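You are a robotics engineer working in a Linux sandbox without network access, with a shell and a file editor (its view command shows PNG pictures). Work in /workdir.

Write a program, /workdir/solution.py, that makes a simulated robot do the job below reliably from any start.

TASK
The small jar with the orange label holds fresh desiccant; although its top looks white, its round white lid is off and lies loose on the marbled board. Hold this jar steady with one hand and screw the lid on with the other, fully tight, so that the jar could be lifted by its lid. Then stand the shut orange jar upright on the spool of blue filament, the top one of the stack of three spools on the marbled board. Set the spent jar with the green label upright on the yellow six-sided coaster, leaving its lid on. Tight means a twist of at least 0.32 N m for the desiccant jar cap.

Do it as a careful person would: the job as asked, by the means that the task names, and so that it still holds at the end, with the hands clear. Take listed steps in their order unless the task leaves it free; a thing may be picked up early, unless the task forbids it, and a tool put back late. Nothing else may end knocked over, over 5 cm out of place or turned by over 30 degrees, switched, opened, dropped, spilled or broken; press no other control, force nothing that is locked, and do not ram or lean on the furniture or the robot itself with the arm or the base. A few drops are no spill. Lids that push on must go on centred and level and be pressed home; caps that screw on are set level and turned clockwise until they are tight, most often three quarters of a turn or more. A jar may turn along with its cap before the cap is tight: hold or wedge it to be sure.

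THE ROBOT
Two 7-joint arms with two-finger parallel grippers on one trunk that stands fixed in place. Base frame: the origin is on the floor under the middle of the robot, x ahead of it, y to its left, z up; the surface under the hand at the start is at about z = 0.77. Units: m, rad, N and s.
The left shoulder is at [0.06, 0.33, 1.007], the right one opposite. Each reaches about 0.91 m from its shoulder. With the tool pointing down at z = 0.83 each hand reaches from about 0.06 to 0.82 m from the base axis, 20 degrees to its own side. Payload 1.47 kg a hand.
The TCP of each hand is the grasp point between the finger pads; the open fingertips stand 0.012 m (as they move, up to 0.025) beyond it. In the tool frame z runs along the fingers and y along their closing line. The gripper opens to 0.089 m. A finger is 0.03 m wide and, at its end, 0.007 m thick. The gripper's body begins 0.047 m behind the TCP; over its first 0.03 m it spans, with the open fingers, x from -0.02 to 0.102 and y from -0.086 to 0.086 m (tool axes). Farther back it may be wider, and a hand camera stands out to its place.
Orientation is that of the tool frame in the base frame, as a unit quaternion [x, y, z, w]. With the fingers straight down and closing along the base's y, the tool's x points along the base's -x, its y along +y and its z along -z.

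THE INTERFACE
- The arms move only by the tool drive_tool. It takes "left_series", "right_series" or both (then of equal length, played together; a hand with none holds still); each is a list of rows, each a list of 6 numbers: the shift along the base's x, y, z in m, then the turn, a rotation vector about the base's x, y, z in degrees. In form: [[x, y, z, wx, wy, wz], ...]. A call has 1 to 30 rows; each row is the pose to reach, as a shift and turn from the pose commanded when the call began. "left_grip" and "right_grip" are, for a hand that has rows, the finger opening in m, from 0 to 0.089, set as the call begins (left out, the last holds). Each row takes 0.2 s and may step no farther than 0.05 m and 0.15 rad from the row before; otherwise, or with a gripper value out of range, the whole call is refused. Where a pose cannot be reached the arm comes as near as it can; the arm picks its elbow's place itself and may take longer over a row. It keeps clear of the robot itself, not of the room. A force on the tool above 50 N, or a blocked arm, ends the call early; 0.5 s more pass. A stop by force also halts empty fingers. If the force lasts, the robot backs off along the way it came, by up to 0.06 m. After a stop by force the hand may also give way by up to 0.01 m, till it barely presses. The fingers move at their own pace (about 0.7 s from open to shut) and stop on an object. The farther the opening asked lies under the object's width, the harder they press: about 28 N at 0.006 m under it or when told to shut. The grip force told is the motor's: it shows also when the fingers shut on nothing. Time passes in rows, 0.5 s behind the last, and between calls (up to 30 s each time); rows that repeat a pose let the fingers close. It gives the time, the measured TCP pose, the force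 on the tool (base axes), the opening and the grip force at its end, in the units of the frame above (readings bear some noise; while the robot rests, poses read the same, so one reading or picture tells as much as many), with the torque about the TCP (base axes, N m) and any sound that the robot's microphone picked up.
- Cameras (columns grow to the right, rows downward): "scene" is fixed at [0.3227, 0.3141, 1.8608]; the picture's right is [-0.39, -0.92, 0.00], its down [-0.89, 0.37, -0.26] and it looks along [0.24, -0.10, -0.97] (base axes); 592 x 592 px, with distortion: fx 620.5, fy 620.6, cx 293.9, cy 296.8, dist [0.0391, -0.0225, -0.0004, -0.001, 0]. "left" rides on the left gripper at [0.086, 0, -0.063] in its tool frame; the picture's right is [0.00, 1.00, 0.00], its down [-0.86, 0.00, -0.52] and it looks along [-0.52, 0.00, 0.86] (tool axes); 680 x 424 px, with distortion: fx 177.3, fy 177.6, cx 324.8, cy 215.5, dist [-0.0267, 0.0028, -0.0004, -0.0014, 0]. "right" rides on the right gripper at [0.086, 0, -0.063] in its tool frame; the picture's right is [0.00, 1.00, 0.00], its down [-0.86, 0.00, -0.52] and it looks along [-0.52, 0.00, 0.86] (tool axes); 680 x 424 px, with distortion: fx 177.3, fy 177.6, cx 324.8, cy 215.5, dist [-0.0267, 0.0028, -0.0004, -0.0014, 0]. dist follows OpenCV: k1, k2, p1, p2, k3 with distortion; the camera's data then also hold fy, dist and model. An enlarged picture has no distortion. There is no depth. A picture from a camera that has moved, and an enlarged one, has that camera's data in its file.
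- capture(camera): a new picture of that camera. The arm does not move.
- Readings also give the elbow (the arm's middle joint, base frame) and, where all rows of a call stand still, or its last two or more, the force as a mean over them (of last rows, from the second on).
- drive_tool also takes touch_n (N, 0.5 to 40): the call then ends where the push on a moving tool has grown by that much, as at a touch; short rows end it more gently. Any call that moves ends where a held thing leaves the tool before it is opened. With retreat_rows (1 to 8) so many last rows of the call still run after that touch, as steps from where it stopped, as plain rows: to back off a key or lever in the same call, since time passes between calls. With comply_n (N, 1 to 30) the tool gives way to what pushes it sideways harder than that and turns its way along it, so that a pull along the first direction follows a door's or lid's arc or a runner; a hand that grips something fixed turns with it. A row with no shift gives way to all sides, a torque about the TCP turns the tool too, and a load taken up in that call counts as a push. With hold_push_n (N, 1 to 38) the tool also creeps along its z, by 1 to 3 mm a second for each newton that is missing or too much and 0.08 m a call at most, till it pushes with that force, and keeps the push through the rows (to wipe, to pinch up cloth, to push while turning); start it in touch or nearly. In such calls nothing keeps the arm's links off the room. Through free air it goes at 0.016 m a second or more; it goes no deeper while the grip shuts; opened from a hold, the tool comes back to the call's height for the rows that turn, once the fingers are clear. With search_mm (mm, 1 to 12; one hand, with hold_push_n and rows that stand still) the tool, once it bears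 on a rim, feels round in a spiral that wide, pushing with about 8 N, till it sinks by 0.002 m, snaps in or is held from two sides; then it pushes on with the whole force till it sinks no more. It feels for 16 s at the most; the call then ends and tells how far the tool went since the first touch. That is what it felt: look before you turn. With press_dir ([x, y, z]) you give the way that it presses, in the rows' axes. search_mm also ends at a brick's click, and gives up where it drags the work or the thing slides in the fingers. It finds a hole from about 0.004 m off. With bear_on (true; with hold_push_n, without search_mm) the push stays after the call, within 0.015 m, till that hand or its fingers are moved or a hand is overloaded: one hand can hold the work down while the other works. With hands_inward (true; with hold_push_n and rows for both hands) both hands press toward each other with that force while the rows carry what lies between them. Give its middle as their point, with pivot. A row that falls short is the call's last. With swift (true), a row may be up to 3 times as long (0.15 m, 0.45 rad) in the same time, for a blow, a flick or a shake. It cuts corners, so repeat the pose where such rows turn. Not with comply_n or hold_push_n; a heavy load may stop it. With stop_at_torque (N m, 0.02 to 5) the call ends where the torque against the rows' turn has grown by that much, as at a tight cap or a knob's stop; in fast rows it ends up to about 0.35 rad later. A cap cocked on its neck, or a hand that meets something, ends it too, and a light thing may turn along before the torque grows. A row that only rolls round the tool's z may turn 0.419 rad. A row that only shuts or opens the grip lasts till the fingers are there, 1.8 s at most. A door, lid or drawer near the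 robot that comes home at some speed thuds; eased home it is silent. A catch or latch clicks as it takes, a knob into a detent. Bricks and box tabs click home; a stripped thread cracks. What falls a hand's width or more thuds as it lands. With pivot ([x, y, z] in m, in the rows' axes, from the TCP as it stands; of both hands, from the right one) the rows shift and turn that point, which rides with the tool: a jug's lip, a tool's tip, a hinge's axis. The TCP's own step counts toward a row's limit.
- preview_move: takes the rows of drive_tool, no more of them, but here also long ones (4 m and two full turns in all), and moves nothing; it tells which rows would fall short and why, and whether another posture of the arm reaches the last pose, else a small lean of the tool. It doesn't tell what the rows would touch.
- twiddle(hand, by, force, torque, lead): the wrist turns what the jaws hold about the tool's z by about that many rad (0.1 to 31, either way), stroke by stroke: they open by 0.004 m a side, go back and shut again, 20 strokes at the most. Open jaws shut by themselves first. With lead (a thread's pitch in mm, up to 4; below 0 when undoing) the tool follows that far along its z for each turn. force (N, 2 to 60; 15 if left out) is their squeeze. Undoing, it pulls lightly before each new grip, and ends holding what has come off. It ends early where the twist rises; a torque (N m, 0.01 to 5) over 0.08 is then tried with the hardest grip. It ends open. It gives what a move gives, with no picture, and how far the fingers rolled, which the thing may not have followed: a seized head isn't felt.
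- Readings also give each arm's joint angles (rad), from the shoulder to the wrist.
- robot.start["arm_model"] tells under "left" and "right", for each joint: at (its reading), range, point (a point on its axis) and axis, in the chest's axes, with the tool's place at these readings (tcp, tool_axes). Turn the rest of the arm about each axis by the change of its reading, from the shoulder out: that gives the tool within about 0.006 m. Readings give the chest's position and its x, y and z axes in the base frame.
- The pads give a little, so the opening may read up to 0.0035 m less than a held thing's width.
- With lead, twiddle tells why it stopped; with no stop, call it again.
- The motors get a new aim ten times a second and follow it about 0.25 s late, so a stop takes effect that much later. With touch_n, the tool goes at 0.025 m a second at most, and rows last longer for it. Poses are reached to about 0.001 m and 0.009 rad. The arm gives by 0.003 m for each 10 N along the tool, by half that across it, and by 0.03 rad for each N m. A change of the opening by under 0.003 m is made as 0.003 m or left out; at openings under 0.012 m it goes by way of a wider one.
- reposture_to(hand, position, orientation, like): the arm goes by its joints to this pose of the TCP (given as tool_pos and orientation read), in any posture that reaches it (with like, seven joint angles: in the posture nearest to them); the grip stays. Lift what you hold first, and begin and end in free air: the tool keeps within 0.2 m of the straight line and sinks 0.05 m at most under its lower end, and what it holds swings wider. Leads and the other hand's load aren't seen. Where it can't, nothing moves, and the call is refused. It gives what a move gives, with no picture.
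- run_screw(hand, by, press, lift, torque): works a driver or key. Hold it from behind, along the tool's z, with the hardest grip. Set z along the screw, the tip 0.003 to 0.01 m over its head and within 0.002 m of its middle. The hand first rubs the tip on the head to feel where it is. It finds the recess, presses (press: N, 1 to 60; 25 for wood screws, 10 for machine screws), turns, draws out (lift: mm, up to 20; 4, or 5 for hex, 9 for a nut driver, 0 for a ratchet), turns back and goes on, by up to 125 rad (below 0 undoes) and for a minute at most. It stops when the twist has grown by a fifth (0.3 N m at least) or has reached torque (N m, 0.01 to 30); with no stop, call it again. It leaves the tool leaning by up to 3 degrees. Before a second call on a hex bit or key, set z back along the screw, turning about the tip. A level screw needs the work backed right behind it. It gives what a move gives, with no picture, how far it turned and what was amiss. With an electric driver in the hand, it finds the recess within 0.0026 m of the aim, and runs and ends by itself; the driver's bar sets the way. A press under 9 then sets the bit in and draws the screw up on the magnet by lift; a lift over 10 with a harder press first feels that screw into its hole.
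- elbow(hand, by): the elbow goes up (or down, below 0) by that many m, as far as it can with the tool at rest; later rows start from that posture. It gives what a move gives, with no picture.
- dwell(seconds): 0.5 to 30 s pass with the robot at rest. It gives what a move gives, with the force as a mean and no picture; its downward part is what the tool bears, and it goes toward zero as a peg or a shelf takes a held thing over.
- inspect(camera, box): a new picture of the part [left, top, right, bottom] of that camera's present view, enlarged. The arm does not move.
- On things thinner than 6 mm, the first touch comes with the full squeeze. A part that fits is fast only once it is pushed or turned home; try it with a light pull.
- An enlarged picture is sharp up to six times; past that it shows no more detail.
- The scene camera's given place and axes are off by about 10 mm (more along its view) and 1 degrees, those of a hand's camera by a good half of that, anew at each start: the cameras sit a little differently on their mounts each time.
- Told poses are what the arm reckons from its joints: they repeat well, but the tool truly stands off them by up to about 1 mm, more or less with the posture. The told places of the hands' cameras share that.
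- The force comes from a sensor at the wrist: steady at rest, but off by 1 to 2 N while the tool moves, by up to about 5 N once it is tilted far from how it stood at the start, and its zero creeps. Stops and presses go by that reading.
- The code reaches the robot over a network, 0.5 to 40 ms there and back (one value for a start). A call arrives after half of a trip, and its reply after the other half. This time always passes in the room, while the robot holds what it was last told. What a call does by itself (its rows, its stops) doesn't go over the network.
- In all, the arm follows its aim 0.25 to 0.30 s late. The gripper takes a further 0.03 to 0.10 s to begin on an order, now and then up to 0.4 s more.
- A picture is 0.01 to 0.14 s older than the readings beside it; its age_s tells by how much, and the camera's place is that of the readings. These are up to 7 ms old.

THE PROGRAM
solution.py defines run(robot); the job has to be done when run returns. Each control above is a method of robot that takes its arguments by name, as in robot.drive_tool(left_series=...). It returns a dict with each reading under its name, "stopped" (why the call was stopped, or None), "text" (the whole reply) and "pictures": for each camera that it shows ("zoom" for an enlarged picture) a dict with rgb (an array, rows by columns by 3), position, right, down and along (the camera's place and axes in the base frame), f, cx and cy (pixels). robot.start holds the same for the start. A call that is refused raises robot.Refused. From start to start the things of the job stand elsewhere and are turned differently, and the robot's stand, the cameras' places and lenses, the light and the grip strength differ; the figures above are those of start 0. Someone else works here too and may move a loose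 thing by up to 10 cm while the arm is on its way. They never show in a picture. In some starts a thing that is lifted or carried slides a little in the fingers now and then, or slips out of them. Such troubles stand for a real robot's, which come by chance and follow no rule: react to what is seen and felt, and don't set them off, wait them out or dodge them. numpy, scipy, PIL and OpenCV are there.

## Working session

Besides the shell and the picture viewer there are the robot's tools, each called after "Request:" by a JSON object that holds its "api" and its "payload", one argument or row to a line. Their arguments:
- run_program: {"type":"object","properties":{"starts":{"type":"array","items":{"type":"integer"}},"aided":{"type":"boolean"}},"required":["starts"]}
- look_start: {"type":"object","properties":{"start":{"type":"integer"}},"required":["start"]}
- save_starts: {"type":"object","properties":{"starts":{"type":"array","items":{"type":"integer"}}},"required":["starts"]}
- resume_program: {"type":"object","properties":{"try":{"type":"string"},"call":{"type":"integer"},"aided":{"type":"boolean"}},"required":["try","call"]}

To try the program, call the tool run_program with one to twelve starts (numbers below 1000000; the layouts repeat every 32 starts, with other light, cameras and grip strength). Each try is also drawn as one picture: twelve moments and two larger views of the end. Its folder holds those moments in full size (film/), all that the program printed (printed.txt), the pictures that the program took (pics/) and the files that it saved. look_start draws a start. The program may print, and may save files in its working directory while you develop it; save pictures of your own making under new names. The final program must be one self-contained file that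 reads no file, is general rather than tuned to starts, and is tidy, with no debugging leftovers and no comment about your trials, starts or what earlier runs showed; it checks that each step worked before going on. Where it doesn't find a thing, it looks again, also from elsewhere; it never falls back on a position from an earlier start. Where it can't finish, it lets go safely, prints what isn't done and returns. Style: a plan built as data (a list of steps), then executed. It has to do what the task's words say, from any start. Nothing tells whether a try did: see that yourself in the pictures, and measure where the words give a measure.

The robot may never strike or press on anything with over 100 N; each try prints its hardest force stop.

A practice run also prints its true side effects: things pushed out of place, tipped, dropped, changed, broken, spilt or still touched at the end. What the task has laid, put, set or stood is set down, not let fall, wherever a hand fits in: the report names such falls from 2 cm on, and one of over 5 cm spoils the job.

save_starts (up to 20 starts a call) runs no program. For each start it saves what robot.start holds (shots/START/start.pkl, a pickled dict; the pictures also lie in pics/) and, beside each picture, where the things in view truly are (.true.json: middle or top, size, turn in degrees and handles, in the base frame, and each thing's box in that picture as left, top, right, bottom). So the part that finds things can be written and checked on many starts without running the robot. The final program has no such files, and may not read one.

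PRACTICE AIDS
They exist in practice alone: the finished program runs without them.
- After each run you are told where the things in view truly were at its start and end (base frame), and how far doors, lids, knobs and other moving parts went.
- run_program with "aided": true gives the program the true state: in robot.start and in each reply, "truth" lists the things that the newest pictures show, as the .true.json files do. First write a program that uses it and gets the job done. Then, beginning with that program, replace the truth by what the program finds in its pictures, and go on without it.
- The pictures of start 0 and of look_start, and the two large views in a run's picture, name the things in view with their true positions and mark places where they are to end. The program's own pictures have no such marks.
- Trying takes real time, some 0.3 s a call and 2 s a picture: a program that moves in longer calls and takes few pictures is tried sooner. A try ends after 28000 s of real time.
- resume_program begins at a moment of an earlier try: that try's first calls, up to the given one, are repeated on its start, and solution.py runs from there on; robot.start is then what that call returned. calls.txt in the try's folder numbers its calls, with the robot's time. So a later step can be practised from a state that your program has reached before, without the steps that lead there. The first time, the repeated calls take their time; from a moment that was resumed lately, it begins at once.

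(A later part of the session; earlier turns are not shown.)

Request:
{"api": "run_program", "payload": {
  "starts": [8,9,10,11,12,13,14,15],
  "aided": true
}}

```text
start 8: the program ran to its end; ended at 338 s after 217 calls; force stops 0; side effects: none; picture: runs/012_start8/film.png
truly, at the start (base frame, m): desiccant jar middle [0.418, 0.377, 0.815], turned -157.0 degrees; filament spool middle [0.815, 0.382, 0.951], turned -10.0 degrees; desiccant jar middle [0.5, 0.42, 0.815], turned -90.0 degrees; hexagon coaster middle [0.479, 0.524, 0.789], turned 159.0 degrees; first filament printer head middle [0.646, 0.07, 0.945], slid to 0.0 (shut 0.0, open 0.235); first filament printer home button middle [0.494, -0.105, 0.821], slid to -0.0 (shut 0.0, open 0.003); memory stick middle [0.523, 0.03, 0.812], turned 90.0 degrees; first filament printer feed tube middle [0.697, -0.025, 0.977]; first filament printer heat button middle [0.494, -0.131, 0.821], slid to -0.0 (shut 0.0, open 0.003); desiccant jar cap middle [0.39, 0.2, 0.792], turned -90.0 degrees
truly, at the end (base frame, m): desiccant jar middle [0.411, 0.332, 0.815], turned -157.0 degrees; filament spool middle [0.815, 0.382, 0.951], turned -10.0 degrees; desiccant jar middle [0.479, 0.524, 0.822], turned -90.0 degrees; hexagon coaster middle [0.479, 0.524, 0.789], turned 159.0 degrees; first filament printer home button middle [0.494, -0.105, 0.821], slid to -0.0 (shut 0.0, open 0.003); first filament printer heat button middle [0.494, -0.131, 0.821], slid to -0.0 (shut 0.0, open 0.003); first filament printer feed button middle [0.494, -0.156, 0.821], slid to -0.0 (shut 0.0, open 0.003); memory stick middle [0.523, 0.03, 0.812], turned 90.0 degrees; first filament printer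 print button middle [0.494, -0.182, 0.821], slid to -0.0 (shut 0.0, open 0.003); first filament printer stop button middle [0.494, -0.207, 0.821], slid to -0.0 (shut 0.0, open 0.003); first filament printer file button middle [0.52, -0.21, 0.836], slid to -0.0 (shut 0.0, open 0.003); desiccant jar cap middle [0.39, 0.2, 0.792], turned -90.0 degrees; first filament printer first levelling wheel middle [0.62, 0.035, 0.853], turned to 0.0 degrees (shut -90.0, open 90.0); desiccant jar cap middle [0.479, 0.524, 0.849], turned -90.0 degrees; first filament printer head middle [0.646, 0.07, 0.945], slid to 0.0 (shut 0.0, open 0.235); first filament printer second levelling wheel middle [0.62, -0.141, 0.853], turned to 0.0 degrees (shut -90.0, open 90.0)
truly, parts that move: first filament printer head slides from 0 (shut) to 235 (open) mm: 0 at the start, 0 to 0 on the way, 0 at the end; first filament printer home button slides from 0 (shut) to 3 (open) mm: -0 at the start, -0 to -0 on the way, -0 at the end; first filament printer heat button slides from 0 (shut) to 3 (open) mm: -0 at the start, -0 to -0 on the way, -0 at the end; first filament printer feed button slides from 0 (shut) to 3 (open) mm: -0 at the start, -0 to -0 on the way, -0 at the end; first filament printer print button slides from 0 (shut) to 3 (open) mm: -0 at the start, -0 to -0 on the way, -0 at the end; first filament printer stop button slides from 0 (shut) to 3 (open) mm: -0 at the start, -0 to -0 on the way, -0 at the end; first filament printer file button slides from 0 (shut) to 3 (open) mm: -0 at the start, -0 to -0 on the way, -0 at the end; first filament printer first levelling wheel turns from -90 (shut) to 90 (open) degrees: 0 at the start, 0 to 0 on the way, 0 at the end
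set the lid on the orange jar: the fingers did not come down on the board beside the lid
set the lid on the orange jar: the fingers did not come down on the board beside the lid
set the lid on the orange jar: the fingers did not come down on the board beside the lid
set the green jar on the coaster: the coaster is not to be seen
set the green jar on the coaster: the coaster is not to be seen
not done: set the lid on the orange jar; hold the orange jar and screw its lid tight; stand the orange jar on the blue spool; set the green jar on the coaster; clear the hands and check the result
calls 217 real 1912

start 9: the program ran to its end; ended at 267 s after 184 calls; force stops 0; side effects: none; picture: runs/012_start9/film.png
truly, at the start (base frame, m): desiccant jar middle [0.455, 0.323, 0.815], turned -36.0 degrees; filament spool middle [0.865, 0.382, 0.951], turned -10.0 degrees; desiccant jar middle [0.55, 0.42, 0.815], turned -90.0 degrees; hexagon coaster middle [0.597, 0.303, 0.789], turned -37.0 degrees; desiccant jar cap middle [0.55, 0.42, 0.842], turned -90.0 degrees; desiccant jar cap middle [0.44, 0.2, 0.792], turned -90.0 degrees; memory stick middle [0.573, 0.03, 0.812], turned 90.0 degrees; desktop computer power button middle [0.31, 0.776, 0.891], slid to -0.0 (shut 0.0, open 0.003); first filament printer head middle [0.696, 0.07, 0.945], slid to 0.0 (shut 0.0, open 0.235); next key middle [0.23, 0.629, 0.791], slid to -0.0 (shut 0.0, open 0.003); first filament printer home button middle [0.544, -0.105, 0.821], slid to -0.0 (shut 0.0, open 0.003)
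truly, at the end (base frame, m): desiccant jar middle [0.455, 0.323, 0.815], turned -36.0 degrees; filament spool middle [0.865, 0.382, 0.951], turned -10.0 degrees; desiccant jar middle [0.595, 0.304, 0.822], turned -90.0 degrees; hexagon coaster middle [0.597, 0.303, 0.789], turned -37.0 degrees; first filament printer home button middle [0.544, -0.105, 0.821], slid to -0.0 (shut 0.0, open 0.003); first filament printer heat button middle [0.544, -0.131, 0.821], slid to -0.0 (shut 0.0, open 0.003); first filament printer feed button middle [0.544, -0.156, 0.821], slid to -0.0 (shut 0.0, open 0.003); memory stick middle [0.573, 0.03, 0.812], turned 90.0 degrees; first filament printer print button middle [0.544, -0.182, 0.821], slid to -0.0 (shut 0.0, open 0.003); desiccant jar cap middle [0.44, 0.2, 0.792], turned -90.0 degrees; first filament printer stop button middle [0.544, -0.207, 0.821], slid to -0.0 (shut 0.0, open 0.003); first filament printer file button middle [0.57, -0.21, 0.836], slid to -0.0 (shut 0.0, open 0.003); desiccant jar cap middle [0.595, 0.304, 0.849], turned -90.0 degrees; first filament printer first levelling wheel middle [0.67, 0.035, 0.853], turned to 0.0 degrees (shut -90.0, open 90.0); first filament printer head middle [0.696, 0.07, 0.945], slid to 0.0 (shut 0.0, open 0.235); first filament printer second levelling wheel middle [0.67, -0.141, 0.853], turned to 0.0 degrees (shut -90.0, open 90.0)
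truly, parts that move: desktop computer power button slides from 0 (shut) to 3 (open) mm: -0 at the start, -0 to -0 on the way, -0 at the end; first filament printer head slides from 0 (shut) to 235 (open) mm: 0 at the start, 0 to 0 on the way, 0 at the end; next key slides from 0 (shut) to 3 (open) mm: -0 at the start, -0 to -0 on the way, -0 at the end; first filament printer home button slides from 0 (shut) to 3 (open) mm: -0 at the start, -0 to -0 on the way, -0 at the end; first filament printer heat button slides from 0 (shut) to 3 (open) mm: -0 at the start, -0 to -0 on the way, -0 at the end; first filament printer feed button slides from 0 (shut) to 3 (open) mm: -0 at the start, -0 to -0 on the way, -0 at the end; first filament printer print button slides from 0 (shut) to 3 (open) mm: -0 at the start, -0 to -0 on the way, -0 at the end; first filament printer stop button slides from 0 (shut) to 3 (open) mm: -0 at the start, -0 to -0 on the way, -0 at the end
set the lid on the orange jar: the fingers did not come down on the board beside the lid
set the lid on the orange jar: the fingers did not come down on the board beside the lid
set the lid on the orange jar: the fingers did not come down on the board beside the lid
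set the green jar on the coaster: the coaster is not to be seen
not done: set the lid on the orange jar; hold the orange jar and screw its lid tight; stand the orange jar on the blue spool; clear the hands and check the result
calls 184 real 1445

start 10: the program ran to its end; ended at 287 s after 181 calls; force stops 0; side effects: none; picture: runs/012_start10/film.png
truly, at the start (base frame, m): desiccant jar middle [0.406, 0.377, 0.815], turned -110.0 degrees; filament spool middle [0.815, 0.382, 0.951], turned -10.0 degrees; desiccant jar middle [0.5, 0.42, 0.815], turned -90.0 degrees; hexagon coaster middle [0.585, 0.529, 0.789], turned 9.0 degrees; desiccant jar cap middle [0.5, 0.42, 0.842], turned -90.0 degrees; desktop computer power button middle [0.26, 0.776, 0.891], slid to -0.0 (shut 0.0, open 0.003); next key middle [0.18, 0.629, 0.791], slid to -0.0 (shut 0.0, open 0.003); first filament printer head middle [0.646, 0.07, 0.945], slid to 0.0 (shut 0.0, open 0.235); save key middle [0.18, 0.667, 0.791], slid to -0.0 (shut 0.0, open 0.003); down key middle [0.153, 0.629, 0.791], slid to -0.0 (shut 0.0, open 0.003); up key middle [0.153, 0.648, 0.791], slid to -0.0 (shut 0.0, open 0.003); lock key middle [0.18, 0.686, 0.791], slid to -0.0 (shut 0.0, open 0.003)
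truly, at the end (base frame, m): desiccant jar middle [0.406, 0.377, 0.815], turned -110.0 degrees; filament spool middle [0.815, 0.382, 0.951], turned -10.0 degrees; desiccant jar middle [0.5, 0.42, 0.815], turned -90.0 degrees; hexagon coaster middle [0.585, 0.529, 0.789], turned 9.0 degrees; first filament printer home button middle [0.494, -0.105, 0.821], slid to -0.0 (shut 0.0, open 0.003); first filament printer heat button middle [0.494, -0.131, 0.821], slid to -0.0 (shut 0.0, open 0.003); first filament printer feed button middle [0.494, -0.156, 0.821], slid to -0.0 (shut 0.0, open 0.003); memory stick middle [0.523, 0.03, 0.812], turned 90.0 degrees; first filament printer print button middle [0.494, -0.182, 0.821], slid to -0.0 (shut 0.0, open 0.003); first filament printer stop button middle [0.494, -0.207, 0.821], slid to -0.0 (shut 0.0, open 0.003); first filament printer file button middle [0.52, -0.21, 0.836], slid to -0.0 (shut 0.0, open 0.003); desiccant jar cap middle [0.39, 0.2, 0.792], turned -90.0 degrees; first filament printer first levelling wheel middle [0.62, 0.035, 0.853], turned to 0.0 degrees (shut -90.0, open 90.0); first filament printer head middle [0.646, 0.07, 0.945], slid to 0.0 (shut 0.0, open 0.235); first filament printer second levelling wheel middle [0.62, -0.141, 0.853], turned to 0.0 degrees (shut -90.0, open 90.0); first filament printer power switch middle [0.605, -0.198, 0.838], turned to -9.0 degrees (shut -9.0, open 9.0)
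truly, parts that move: desktop computer power button slides from 0 (shut) to 3 (open) mm: -0 at the start, -0 to -0 on the way, -0 at the end; next key slides from 0 (shut) to 3 (open) mm: -0 at the start, -0 to -0 on the way, -0 at the end; first filament printer head slides from 0 (shut) to 235 (open) mm: 0 at the start, 0 to 0 on the way, 0 at the end; save key slides from 0 (shut) to 3 (open) mm: -0 at the start, -0 to -0 on the way, -0 at the end; down key slides from 0 (shut) to 3 (open) mm: -0 at the start, -0 to -0 on the way, -0 at the end; up key slides from 0 (shut) to 3 (open) mm: -0 at the start, -0 to -0 on the way, -0 at the end; lock key slides from 0 (shut) to 3 (open) mm: -0 at the start, -0 to -0 on the way, -0 at the end; first filament printer home button slides from 0 (shut) to 3 (open) mm: -0 at the start, -0 to -0 on the way, -0 at the end
stand the orange jar where both hands can work: the orange jar is not in the hand
stand the orange jar where both hands can work: the orange jar is not in the hand
stand the orange jar where both hands can work: the orange jar is not in the hand
set the green jar on the coaster: the green jar is not in the hand
set the green jar on the coaster: the green jar is not in the hand
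set the green jar on the coaster: the green jar is not in the hand
not done: stand the orange jar where both hands can work; set the lid on the orange jar; hold the orange jar and screw its lid tight; stand the orange jar on the blue spool; set the green jar on the coaster; clear the hands and check the result
calls 181 real 1544

start 11: the program ran to its end; ended at 283 s after 207 calls; force stops 0; side effects: none; picture: runs/012_start11/film.png
truly, at the start (base frame, m): desiccant jar middle [0.359, 0.26, 0.815], turned -174.0 degrees; filament spool middle [0.815, 0.382, 0.951], turned -10.0 degrees; desiccant jar middle [0.5, 0.42, 0.815], turned -90.0 degrees; hexagon coaster middle [0.605, 0.52, 0.789], turned -83.0 degrees; first filament printer head middle [0.646, 0.07, 0.945], slid to 0.0 (shut 0.0, open 0.235); memory stick middle [0.523, 0.03, 0.812], turned 90.0 degrees; first filament printer feed tube middle [0.697, -0.025, 0.977]; first filament printer home button middle [0.494, -0.105, 0.821], slid to -0.0 (shut 0.0, open 0.003); first filament printer first levelling wheel middle [0.62, 0.035, 0.853], turned to 0.0 degrees (shut -90.0, open 90.0); first filament printer gantry middle [0.707, 0.029, 0.962], slid to -0.0004 (shut -0.012, open 0.2); first filament printer extruder lever middle [0.731, 0.065, 1.011], turned to 0.0 degrees (shut 0.0, open 40.0); first filament printer heat button middle [0.494, -0.131, 0.821], slid to -0.0 (shut 0.0, open 0.003); desiccant jar cap middle [0.39, 0.2, 0.792], turned -90.0 degrees; first filament printer feed button middle [0.494, -0.156, 0.821], slid to -0.0 (shut 0.0, open 0.003); first filament printer middle [0.68, -0.012, 1.098], turned -90.0 degrees; first filament printer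 print button middle [0.494, -0.182, 0.821], slid to -0.0 (shut 0.0, open 0.003)
truly, at the end (base frame, m): desiccant jar middle [0.359, 0.26, 0.815], turned -174.0 degrees; filament spool middle [0.815, 0.382, 0.951], turned -10.0 degrees; desiccant jar middle [0.5, 0.42, 0.815], turned -90.0 degrees; hexagon coaster middle [0.605, 0.52, 0.789], turned -83.0 degrees; first filament printer home button middle [0.494, -0.105, 0.821], slid to -0.0 (shut 0.0, open 0.003); first filament printer heat button middle [0.494, -0.131, 0.821], slid to -0.0 (shut 0.0, open 0.003); first filament printer feed button middle [0.494, -0.156, 0.821], slid to -0.0 (shut 0.0, open 0.003); memory stick middle [0.523, 0.03, 0.812], turned 90.0 degrees; first filament printer print button middle [0.494, -0.182, 0.821], slid to -0.0 (shut 0.0, open 0.003); first filament printer stop button middle [0.494, -0.207, 0.821], slid to -0.0 (shut 0.0, open 0.003); first filament printer file button middle [0.52, -0.21, 0.836], slid to -0.0 (shut 0.0, open 0.003); desiccant jar cap middle [0.39, 0.2, 0.792], turned -90.0 degrees; first filament printer first levelling wheel middle [0.62, 0.035, 0.853], turned to 0.0 degrees (shut -90.0, open 90.0); first filament printer head middle [0.646, 0.07, 0.945], slid to 0.0 (shut 0.0, open 0.235); first filament printer second levelling wheel middle [0.62, -0.141, 0.853], turned to 0.0 degrees (shut -90.0, open 90.0); first filament printer power switch middle [0.605, -0.198, 0.838], turned to -9.0 degrees (shut -9.0, open 9.0)
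truly, parts that move: first filament printer head slides from 0 (shut) to 235 (open) mm: 0 at the start, 0 to 0 on the way, 0 at the end; first filament printer home button slides from 0 (shut) to 3 (open) mm: -0 at the start, -0 to -0 on the way, -0 at the end; first filament printer first levelling wheel turns from -90 (shut) to 90 (open) degrees: 0 at the start, 0 to 0 on the way, 0 at the end; first filament printer gantry slides from -12 (shut) to 200 (open) mm: -0.4 at the start, -0.4 to -0.4 on the way, -0.4 at the end; first filament printer extruder lever turns from 0 (shut) to 40 (open) degrees: 0 at the start, 0 to 0 on the way, 0 at the end; first filament printer heat button slides from 0 (shut) to 3 (open) mm: -0 at the start, -0 to -0 on the way, -0 at the end; first filament printer feed button slides from 0 (shut) to 3 (open) mm: -0 at the start, -0 to -0 on the way, -0 at the end; first filament printer print button slides from 0 (shut) to 3 (open) mm: -0 at the start, -0 to -0 on the way, -0 at the end
set the lid on the orange jar: the fingers did not come down on the board beside the lid
stand the orange jar where both hands can work: there is no room for the hand
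stand the orange jar where both hands can work: there is no room for the hand
stand the orange jar where both hands can work: there is no room for the hand
set the green jar on the coaster: the green jar is not in the hand
set the green jar on the coaster: the green jar is not in the hand
set the green jar on the coaster: the green jar is not in the hand
not done: stand the orange jar where both hands can work; set the lid on the orange jar; hold the orange jar and screw its lid tight; stand the orange jar on the blue spool; set the green jar on the coaster; clear the hands and check the result
calls 207 real 1519

start 12: the program ran to its end; ended at 368 s after 241 calls; force stops 0; side effects: none; picture: runs/012_start12/film.png
truly, at the start (base frame, m): desiccant jar middle [0.404, 0.397, 0.815], turned 39.0 degrees; filament spool middle [0.815, 0.382, 0.951], turned -10.0 degrees; desiccant jar middle [0.5, 0.42, 0.815], turned -90.0 degrees; hexagon coaster middle [0.391, 0.536, 0.789], turned -97.0 degrees; desiccant jar cap middle [0.5, 0.42, 0.842], turned -90.0 degrees; first filament printer head middle [0.646, 0.07, 0.945], slid to 0.0 (shut 0.0, open 0.235); desktop computer power button middle [0.26, 0.776, 0.891], slid to -0.0 (shut 0.0, open 0.003); memory stick middle [0.523, 0.03, 0.812], turned 90.0 degrees; first filament printer home button middle [0.494, -0.105, 0.821], slid to -0.0 (shut 0.0, open 0.003); first filament printer feed tube middle [0.697, -0.025, 0.977]
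truly, at the end (base frame, m): desiccant jar middle [0.768, 0.391, 1.013], turned 129.0 degrees; filament spool middle [0.815, 0.382, 0.951], turned -10.0 degrees; desiccant jar middle [0.389, 0.536, 0.822], turned -90.0 degrees; hexagon coaster middle [0.391, 0.536, 0.789], turned -97.0 degrees; first filament printer home button middle [0.494, -0.105, 0.821], slid to -0.0 (shut 0.0, open 0.003); first filament printer heat button middle [0.494, -0.131, 0.821], slid to -0.0 (shut 0.0, open 0.003); first filament printer feed button middle [0.494, -0.156, 0.821], slid to -0.0 (shut 0.0, open 0.003); memory stick middle [0.523, 0.03, 0.812], turned 90.0 degrees; first filament printer print button middle [0.494, -0.182, 0.821], slid to -0.0 (shut 0.0, open 0.003); first filament printer stop button middle [0.494, -0.207, 0.821], slid to -0.0 (shut 0.0, open 0.003); first filament printer file button middle [0.52, -0.21, 0.836], slid to -0.0 (shut 0.0, open 0.003); desiccant jar cap middle [0.389, 0.536, 0.849], turned -90.0 degrees; first filament printer first levelling wheel middle [0.62, 0.035, 0.853], turned to 0.0 degrees (shut -90.0, open 90.0); first filament printer head middle [0.646, 0.07, 0.945], slid to 0.0 (shut 0.0, open 0.235); first filament printer second levelling wheel middle [0.62, -0.141, 0.853], turned to 0.0 degrees (shut -90.0, open 90.0); desiccant jar cap middle [0.768, 0.391, 1.04], turned 95.0 degrees
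truly, parts that move: first filament printer head slides from 0 (shut) to 235 (open) mm: 0 at the start, 0 to 0 on the way, 0 at the end; desktop computer power button slides from 0 (shut) to 3 (open) mm: -0 at the start, -0 to -0 on the way, -0 at the end; first filament printer home button slides from 0 (shut) to 3 (open) mm: -0 at the start, -0 to -0 on the way, -0 at the end; first filament printer heat button slides from 0 (shut) to 3 (open) mm: -0 at the start, -0 to -0 on the way, -0 at the end; first filament printer feed button slides from 0 (shut) to 3 (open) mm: -0 at the start, -0 to -0 on the way, -0 at the end; first filament printer print button slides from 0 (shut) to 3 (open) mm: -0 at the start, -0 to -0 on the way, -0 at the end; first filament printer stop button slides from 0 (shut) to 3 (open) mm: -0 at the start, -0 to -0 on the way, -0 at the end; first filament printer file button slides from 0 (shut) to 3 (open) mm: -0 at the start, -0 to -0 on the way, -0 at the end
the lid is tight after 265 degrees, at 0.55 N m
stand the orange jar on the blue spool: the spool is not to be seen
stand the orange jar on the blue spool: the spool is not to be seen
not done: stand the orange jar on the blue spool; clear the hands and check the result
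calls 241 real 2197

start 13: the program ran to its end; ended at 402 s after 236 calls; force stops 0; side effects: none; picture: runs/012_start13/film.png
truly, at the start (base frame, m): desiccant jar middle [0.376, 0.382, 0.815], turned 175.0 degrees; filament spool middle [0.815, 0.382, 0.951], turned -10.0 degrees; desiccant jar middle [0.5, 0.42, 0.815], turned -90.0 degrees; hexagon coaster middle [0.561, 0.55, 0.789], turned -121.0 degrees; first filament printer head middle [0.646, 0.07, 0.945], slid to 0.0 (shut 0.0, open 0.235); first filament printer feed tube middle [0.697, -0.025, 0.977]; first filament printer home button middle [0.494, -0.105, 0.821], slid to -0.0 (shut 0.0, open 0.003); memory stick middle [0.523, 0.03, 0.812], turned 90.0 degrees; first filament printer gantry middle [0.707, 0.029, 0.962], slid to -0.0004 (shut -0.012, open 0.2); first filament printer heat button middle [0.494, -0.131, 0.821], slid to -0.0 (shut 0.0, open 0.003); first filament printer extruder lever middle [0.731, 0.065, 1.011], turned to 0.0 degrees (shut 0.0, open 40.0); first filament printer first levelling wheel middle [0.62, 0.035, 0.853], turned to 0.0 degrees (shut -90.0, open 90.0); first filament printer feed button middle [0.494, -0.156, 0.821], slid to -0.0 (shut 0.0, open 0.003); desiccant jar cap middle [0.5, 0.42, 0.842], turned -90.0 degrees; first filament printer middle [0.68, -0.012, 1.098], turned -90.0 degrees; first filament printer print button middle [0.494, -0.182, 0.821], slid to -0.0 (shut 0.0, open 0.003)
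truly, at the end (base frame, m): desiccant jar middle [0.376, 0.382, 0.815], turned 175.0 degrees; filament spool middle [0.815, 0.382, 0.951], turned -10.0 degrees; desiccant jar middle [0.5, 0.42, 0.815], turned -90.0 degrees; hexagon coaster middle [0.561, 0.55, 0.789], turned -121.0 degrees; first filament printer home button middle [0.494, -0.105, 0.821], slid to -0.0 (shut 0.0, open 0.003); first filament printer heat button middle [0.494, -0.131, 0.821], slid to -0.0 (shut 0.0, open 0.003); first filament printer feed button middle [0.494, -0.156, 0.821], slid to -0.0 (shut 0.0, open 0.003); memory stick middle [0.523, 0.03, 0.812], turned 90.0 degrees; first filament printer print button middle [0.494, -0.182, 0.821], slid to -0.0 (shut 0.0, open 0.003); first filament printer stop button middle [0.494, -0.207, 0.821], slid to -0.0 (shut 0.0, open 0.003); first filament printer file button middle [0.52, -0.21, 0.836], slid to -0.0 (shut 0.0, open 0.003); desiccant jar cap middle [0.39, 0.2, 0.792], turned -90.0 degrees; first filament printer first levelling wheel middle [0.62, 0.035, 0.853], turned to 0.0 degrees (shut -90.0, open 90.0); first filament printer head middle [0.646, 0.07, 0.945], slid to 0.0 (shut 0.0, open 0.235); first filament printer second levelling wheel middle [0.62, -0.141, 0.853], turned to 0.0 degrees (shut -90.0, open 90.0); first filament printer feed tube middle [0.697, -0.025, 0.977]
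truly, parts that move: first filament printer head slides from 0 (shut) to 235 (open) mm: 0 at the start, 0 to 0 on the way, 0 at the end; first filament printer home button slides from 0 (shut) to 3 (open) mm: -0 at the start, -0 to -0 on the way, -0 at the end; first filament printer gantry slides from -12 (shut) to 200 (open) mm: -0.4 at the start, -0.4 to -0.4 on the way, -0.4 at the end; first filament printer heat button slides from 0 (shut) to 3 (open) mm: -0 at the start, -0 to -0 on the way, -0 at the end; first filament printer extruder lever turns from 0 (shut) to 40 (open) degrees: 0 at the start, 0 to 0 on the way, 0 at the end; first filament printer first levelling wheel turns from -90 (shut) to 90 (open) degrees: 0 at the start, 0 to 0 on the way, 0 at the end; first filament printer feed button slides from 0 (shut) to 3 (open) mm: -0 at the start, -0 to -0 on the way, -0 at the end; first filament printer print button slides from 0 (shut) to 3 (open) mm: -0 at the start, -0 to -0 on the way, -0 at the end
stand the orange jar where both hands can work: the orange jar is not in the hand
stand the orange jar where both hands can work: the orange jar is not in the hand
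stand the orange jar where both hands can work: the orange jar is not in the hand
set the green jar on the coaster: the coaster is not to be seen
set the green jar on the coaster: the coaster is not to be seen
set the green jar on the coaster: the coaster is not to be seen
not done: stand the orange jar where both hands can work; set the lid on the orange jar; hold the orange jar and screw its lid tight; stand the orange jar on the blue spool; set the green jar on the coaster; clear the hands and check the result
calls 236 real 2197

start 14: the program ran to its end; ended at 281 s after 181 calls; force stops 0; side effects: none; picture: runs/012_start14/film.png
truly, at the start (base frame, m): desiccant jar middle [0.511, 0.281, 0.815], turned -28.0 degrees; filament spool middle [0.865, 0.382, 0.951], turned -10.0 degrees; desiccant jar middle [0.55, 0.42, 0.815], turned -90.0 degrees; hexagon coaster middle [0.409, 0.349, 0.789], turned -83.0 degrees
truly, at the end (base frame, m): desiccant jar middle [0.511, 0.281, 0.815], turned -28.0 degrees; filament spool middle [0.865, 0.382, 0.951], turned -10.0 degrees; desiccant jar middle [0.55, 0.42, 0.815], turned -90.0 degrees; hexagon coaster middle [0.409, 0.349, 0.789], turned -83.0 degrees; first filament printer home button middle [0.544, -0.105, 0.821], slid to -0.0 (shut 0.0, open 0.003); first filament printer heat button middle [0.544, -0.131, 0.821], slid to -0.0 (shut 0.0, open 0.003); first filament printer feed button middle [0.544, -0.156, 0.821], slid to -0.0 (shut 0.0, open 0.003); memory stick middle [0.573, 0.03, 0.812], turned 90.0 degrees; first filament printer print button middle [0.544, -0.182, 0.821], slid to -0.0 (shut 0.0, open 0.003); desiccant jar cap middle [0.44, 0.2, 0.792],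 turned -90.0 degrees; first filament printer stop button middle [0.544, -0.207, 0.821], slid to -0.0 (shut 0.0, open 0.003); first filament printer file button middle [0.57, -0.21, 0.836], slid to -0.0 (shut 0.0, open 0.003); first filament printer first levelling wheel middle [0.67, 0.035, 0.853], turned to 0.0 degrees (shut -90.0, open 90.0); first filament printer head middle [0.696, 0.07, 0.945], slid to 0.0 (shut 0.0, open 0.235); first filament printer second levelling wheel middle [0.67, -0.141, 0.853], turned to 0.0 degrees (shut -90.0, open 90.0); first filament printer power switch middle [0.655, -0.198, 0.838], turned to -9.0 degrees (shut -9.0, open 9.0)
truly, parts that move: first filament printer home button slides from 0 (shut) to 3 (open) mm: -0 at the start, -0 to -0 on the way, -0 at the end; first filament printer heat button slides from 0 (shut) to 3 (open) mm: -0 at the start, -0 to -0 on the way, -0 at the end; first filament printer feed button slides from 0 (shut) to 3 (open) mm: -0 at the start, -0 to -0 on the way, -0 at the end; first filament printer print button slides from 0 (shut) to 3 (open) mm: -0 at the start, -0 to -0 on the way, -0 at the end; first filament printer stop button slides from 0 (shut) to 3 (open) mm: -0 at the start, -0 to -0 on the way, -0 at the end; first filament printer file button slides from 0 (shut) to 3 (open) mm: -0 at the start, -0 to -0 on the way, -0 at the end; first filament printer first levelling wheel turns from -90 (shut) to 90 (open) degrees: 0 at the start, 0 to 0 on the way, 0 at the end; first filament printer head slides from 0 (shut) to 235 (open) mm: 0 at the start, 0 to 0 on the way, 0 at the end
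stand the orange jar where both hands can work: the orange jar is not in the hand
stand the orange jar where both hands can work: the orange jar is not in the hand
stand the orange jar where both hands can work: the orange jar is not in the hand
set the green jar on the coaster: the green jar is not in the hand
set the green jar on the coaster: the green jar is not in the hand
set the green jar on the coaster: the green jar is not in the hand
not done: stand the orange jar where both hands can work; set the lid on the orange jar; hold the orange jar and screw its lid tight; stand the orange jar on the blue spool; set the green jar on the coaster; clear the hands and check the result
calls 181 real 1495

start 15: the program ran to its end; ended at 274 s after 188 calls; force stops 0; side effects: none; picture: runs/012_start15/film.png
truly, at the start (base frame, m): desiccant jar middle [0.397, 0.265, 0.815], turned -14.0 degrees; filament spool middle [0.865, 0.382, 0.951], turned -10.0 degrees; desiccant jar middle [0.55, 0.42, 0.815], turned -90.0 degrees; hexagon coaster middle [0.481, 0.535, 0.789], turned 79.0 degrees
truly, at the end (base frame, m): desiccant jar middle [0.469, 0.291, 0.815], turned -15.0 degrees; filament spool middle [0.865, 0.382, 0.951], turned -10.0 degrees; desiccant jar middle [0.481, 0.534, 0.822], turned -90.0 degrees; hexagon coaster middle [0.481, 0.535, 0.789], turned 79.0 degrees; first filament printer home button middle [0.544, -0.105, 0.821], slid to -0.0 (shut 0.0, open 0.003); first filament printer heat button middle [0.544, -0.131, 0.821], slid to -0.0 (shut 0.0, open 0.003); first filament printer feed button middle [0.544, -0.156, 0.821], slid to -0.0 (shut 0.0, open 0.003); memory stick middle [0.573, 0.03, 0.812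], turned 90.0 degrees; first filament printer print button middle [0.544, -0.182, 0.821], slid to -0.0 (shut 0.0, open 0.003); desiccant jar cap middle [0.44, 0.2, 0.792], turned -90.0 degrees; first filament printer stop button middle [0.544, -0.207, 0.821], slid to -0.0 (shut 0.0, open 0.003); first filament printer file button middle [0.57, -0.21, 0.836], slid to -0.0 (shut 0.0, open 0.003); desiccant jar cap middle [0.481, 0.534, 0.849], turned -90.0 degrees; first filament printer first levelling wheel middle [0.67, 0.035, 0.853], turned to 0.0 degrees (shut -90.0, open 90.0); first filament printer head middle [0.696, 0.07, 0.945], slid to 0.0 (shut 0.0, open 0.235); first filament printer second levelling wheel middle [0.67, -0.141, 0.853], turned to 0.0 degrees (shut -90.0, open 90.0)
truly, parts that move: first filament printer home button slides from 0 (shut) to 3 (open) mm: -0 at the start, -0 to -0 on the way, -0 at the end; first filament printer heat button slides from 0 (shut) to 3 (open) mm: -0 at the start, -0 to -0 on the way, -0 at the end; first filament printer feed button slides from 0 (shut) to 3 (open) mm: -0 at the start, -0 to -0 on the way, -0 at the end; first filament printer print button slides from 0 (shut) to 3 (open) mm: -0 at the start, -0 to -0 on the way, -0 at the end; first filament printer stop button slides from 0 (shut) to 3 (open) mm: -0 at the start, -0 to -0 on the way, -0 at the end; first filament printer file button slides from 0 (shut) to 3 (open) mm: -0 at the start, -0 to -0 on the way, -0 at the end; first filament printer first levelling wheel turns from -90 (shut) to 90 (open) degrees: 0 at the start, 0 to 0 on the way, 0 at the end; first filament printer head slides from 0 (shut) to 235 (open) mm: 0 at the start,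 0 to 0 on the way, 0 at the end
set the lid on the orange jar: the fingers did not come down on the board beside the lid
set the lid on the orange jar: the fingers did not come down on the board beside the lid
set the lid on the orange jar: the fingers did not come down on the board beside the lid
set the green jar on the coaster: the coaster is not to be seen
not done: set the lid on the orange jar; hold the orange jar and screw its lid tight; stand the orange jar on the blue spool; clear the hands and check the result
calls 188 real 1514
```

```bash
cd /workdir; cat > dev/lg.sh <<'EOF'
#!/bin/sh
# usage: lg.sh run from to
sed -n "$2,$3p" runs/$1/log.txt | sed -e 's/ q \[.*//' -e 's/; the commanded.*//' -e 's/stopped in row//' -e 's/the force on the tool changed by as much as was asked/TOUCH/' -e "s/[][',()]//g" -e 's/ *{} *$//' | grep -v '^[<>] \(sight\|best_heading\) [a-z0]' | grep -v '^  place' | cut -c1-${W:-150}
EOF
for s in 8 9 10 11 12 13 14 15; do echo "== $s"; grep -m1 '^things' runs/012_start$s/log.txt | sed -e "s/[][',()]//g"; grep -m1 -B2 '^! ' runs/012_start$s/log.txt | sed -e 's/ q \[.*//' -e "s/[][',()]//g" | cut -c1-170; done
```

```text
== 8
things {spool: 0.8072 0.3824 -0.0 0.198 orange: 0.418 0.3762 0.0 0.059 green: 0.4994 0.4192 -0.0 0.062 coaster: 0.477 0.5229 0.0 0.007 lid: 0.3893 0.1992 0.0 0.012} mount -0.0032  0.0096 -0.0022  0.0018  0.0056  0.0059 board 0.7960595874810646
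  #33 t45.1 l 0.3905 0.1993 0.8706 w 0.0716 F 0.0 -0.2 -0.1 Tz 0.01 0.05 {}  
  #34 t49.3 l 0.3909 0.2003 0.8065 w 0.0716 F 0.1 -0.4 -0.2 Tz 0.01 0.09 {touch_n: 3}  
! set_lid the fingers did not come down on the board beside the lid
== 9
things {spool: 0.8611 0.3814 0.0 0.198 orange: 0.4551 0.3226 0.0 0.059 green: 0.5495 0.4192 0.0 0.062 coaster: 0.5953 0.3035 -0.0 0.007 lid: 0.4398 0.1993 -0.0 0.012} mount -0.0027  0.0039  0.0001  0.0048 -0.0031  0.0034 board 0.7782070233959882
  #21 t27.2 l 0.4404 0.1987 0.8532 w 0.0719 F 0.0 0.4 -0.1 Tz 0.01 -0.22 {}  
  #22 t30.7 l 0.4404 0.1995 0.8038 w 0.0719 F -0.8 -0.1 1.4 Tz 0.03 -0.17 {touch_n: 3} stopped in row 15 left hand: the force on the tool changed by as much as was asked;
! set_lid the fingers did not come down on the board beside the lid
== 10
things {spool: 0.7705 0.3927 0.0 0.198 orange: 0.4063 0.3764 0.0 0.059 green: 0.4996 0.4185 0.0 0.062 coaster: 0.585 0.5276 -0.0 0.007 lid: 0.3896 0.1991 0.0 0.012} mount -0.0023  0.0577 -0.0907 -0.0049  0.004   0.0104 board 0.884034693613224
> take orange 0.035 0.04
  #27 t46.6 l 0.4065 0.3768 0.9191 w 0.04 F 0.3 -0.4 0.0 Tz 0.0 -0.03 {left_grip: 0.04}  
! take the orange jar is not in the hand
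== 11
things {spool: 0.768 0.3932 0.0 0.198 orange: 0.359 0.2595 0.0 0.059 green: 0.4995 0.4184 0.0 0.062 coaster: 0.6037 0.5174 -0.0 0.007 lid: 0.389 0.1994 -0.0 0.012} mount -0.0005  0.0569 -0.0855  0.0017  0.0061  0.0034 board 0.8875477658502257
  #29 t45.3 l 0.39 0.1992 0.9626 w 0.0719 F 0.4 -0.1 0.2 Tz 0.0 0.0 {}  
  #30 t49.4 l 0.3888 0.1988 0.8974 w 0.0719 F 0.7 -0.7 -0.1 Tz 0.01 0.0 {touch_n: 3}  
! set_lid the fingers did not come down on the board beside the lid
== 12
things {spool: 0.8135 0.3818 0.0 0.198 orange: 0.4048 0.3963 0.0 0.059 green: 0.5002 0.4191 0.0 0.062 coaster: 0.3932 0.5358 0.0 0.007 lid: 0.3904 0.1991 -0.0 0.012} mount -0.0022  0.0022  0.0028  0.0156 -0.0072 -0.0079 board 0.784313165816327
  #155 t219.2 l 0.4204 0.4195 1.1663 w 0.0888 F 0.1 -0.3 0.4 Tz 0.0 0.06 {}  
> stand_on_spool
! stand_on_spool the spool is not to be seen
== 13
things {spool: 0.789 0.3882 0.0 0.198 orange: 0.3764 0.3818 -0.0 0.059 green: 0.4994 0.4194 0.0 0.062 lid: 0.389 0.1996 -0.0 0.012} mount  0.0036  0.0334 -0.0399  0.001   0.0059 -0.0065 board 0.839096804380381
> take orange 0.035 0.04
  #27 t48.2 l 0.3764 0.3822 0.8742 w 0.04 F -0.2 0.2 -0.2 Tz 0.0 0.01 {left_grip: 0.04}  
! take the orange jar is not in the hand
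== 14
things {spool: 0.8306 0.3899 0.0 0.198 orange: 0.5103 0.2807 0.0 0.059 green: 0.549 0.4192 0.0 0.062 coaster: 0.4087 0.3488 0.0 0.007 lid: 0.4383 0.199 0.0 0.012} mount -0.0005  0.0371 -0.0646 -0.0033  0.0051  0.0013 board 0.8546209718110253
> take orange 0.035 0.04
  #27 t51.3 l 0.5107 0.2809 0.8893 w 0.04 F 0.0 -0.2 -0.1 Tz 0.0 0.13 {left_grip: 0.04}  
! take the orange jar is not in the hand
== 15
things {spool: 0.8535 0.3827 -0.0 0.198 orange: 0.3977 0.2636 0.0 0.059 green: 0.55 0.419 0.0 0.062 coaster: 0.4785 0.5335 0.0 0.007 lid: 0.4397 0.1993 0.0 0.012} mount  0.0001  0.0149 -0.0053 -0.0026  0.0069 -0.0021 board 0.7997392647805233
  #33 t43.8 l 0.4413 0.1987 0.8747 w 0.072 F -0.2 -0.4 -0.3 Tz 0.01 -0.03 {}  
  #34 t47.9 l 0.4411 0.1989 0.8097 w 0.072 F -0.3 -0.1 0.1 Tz 0.0 -0.01 {touch_n: 3}  
! set_lid the fingers did not come down on the board beside the lid
```

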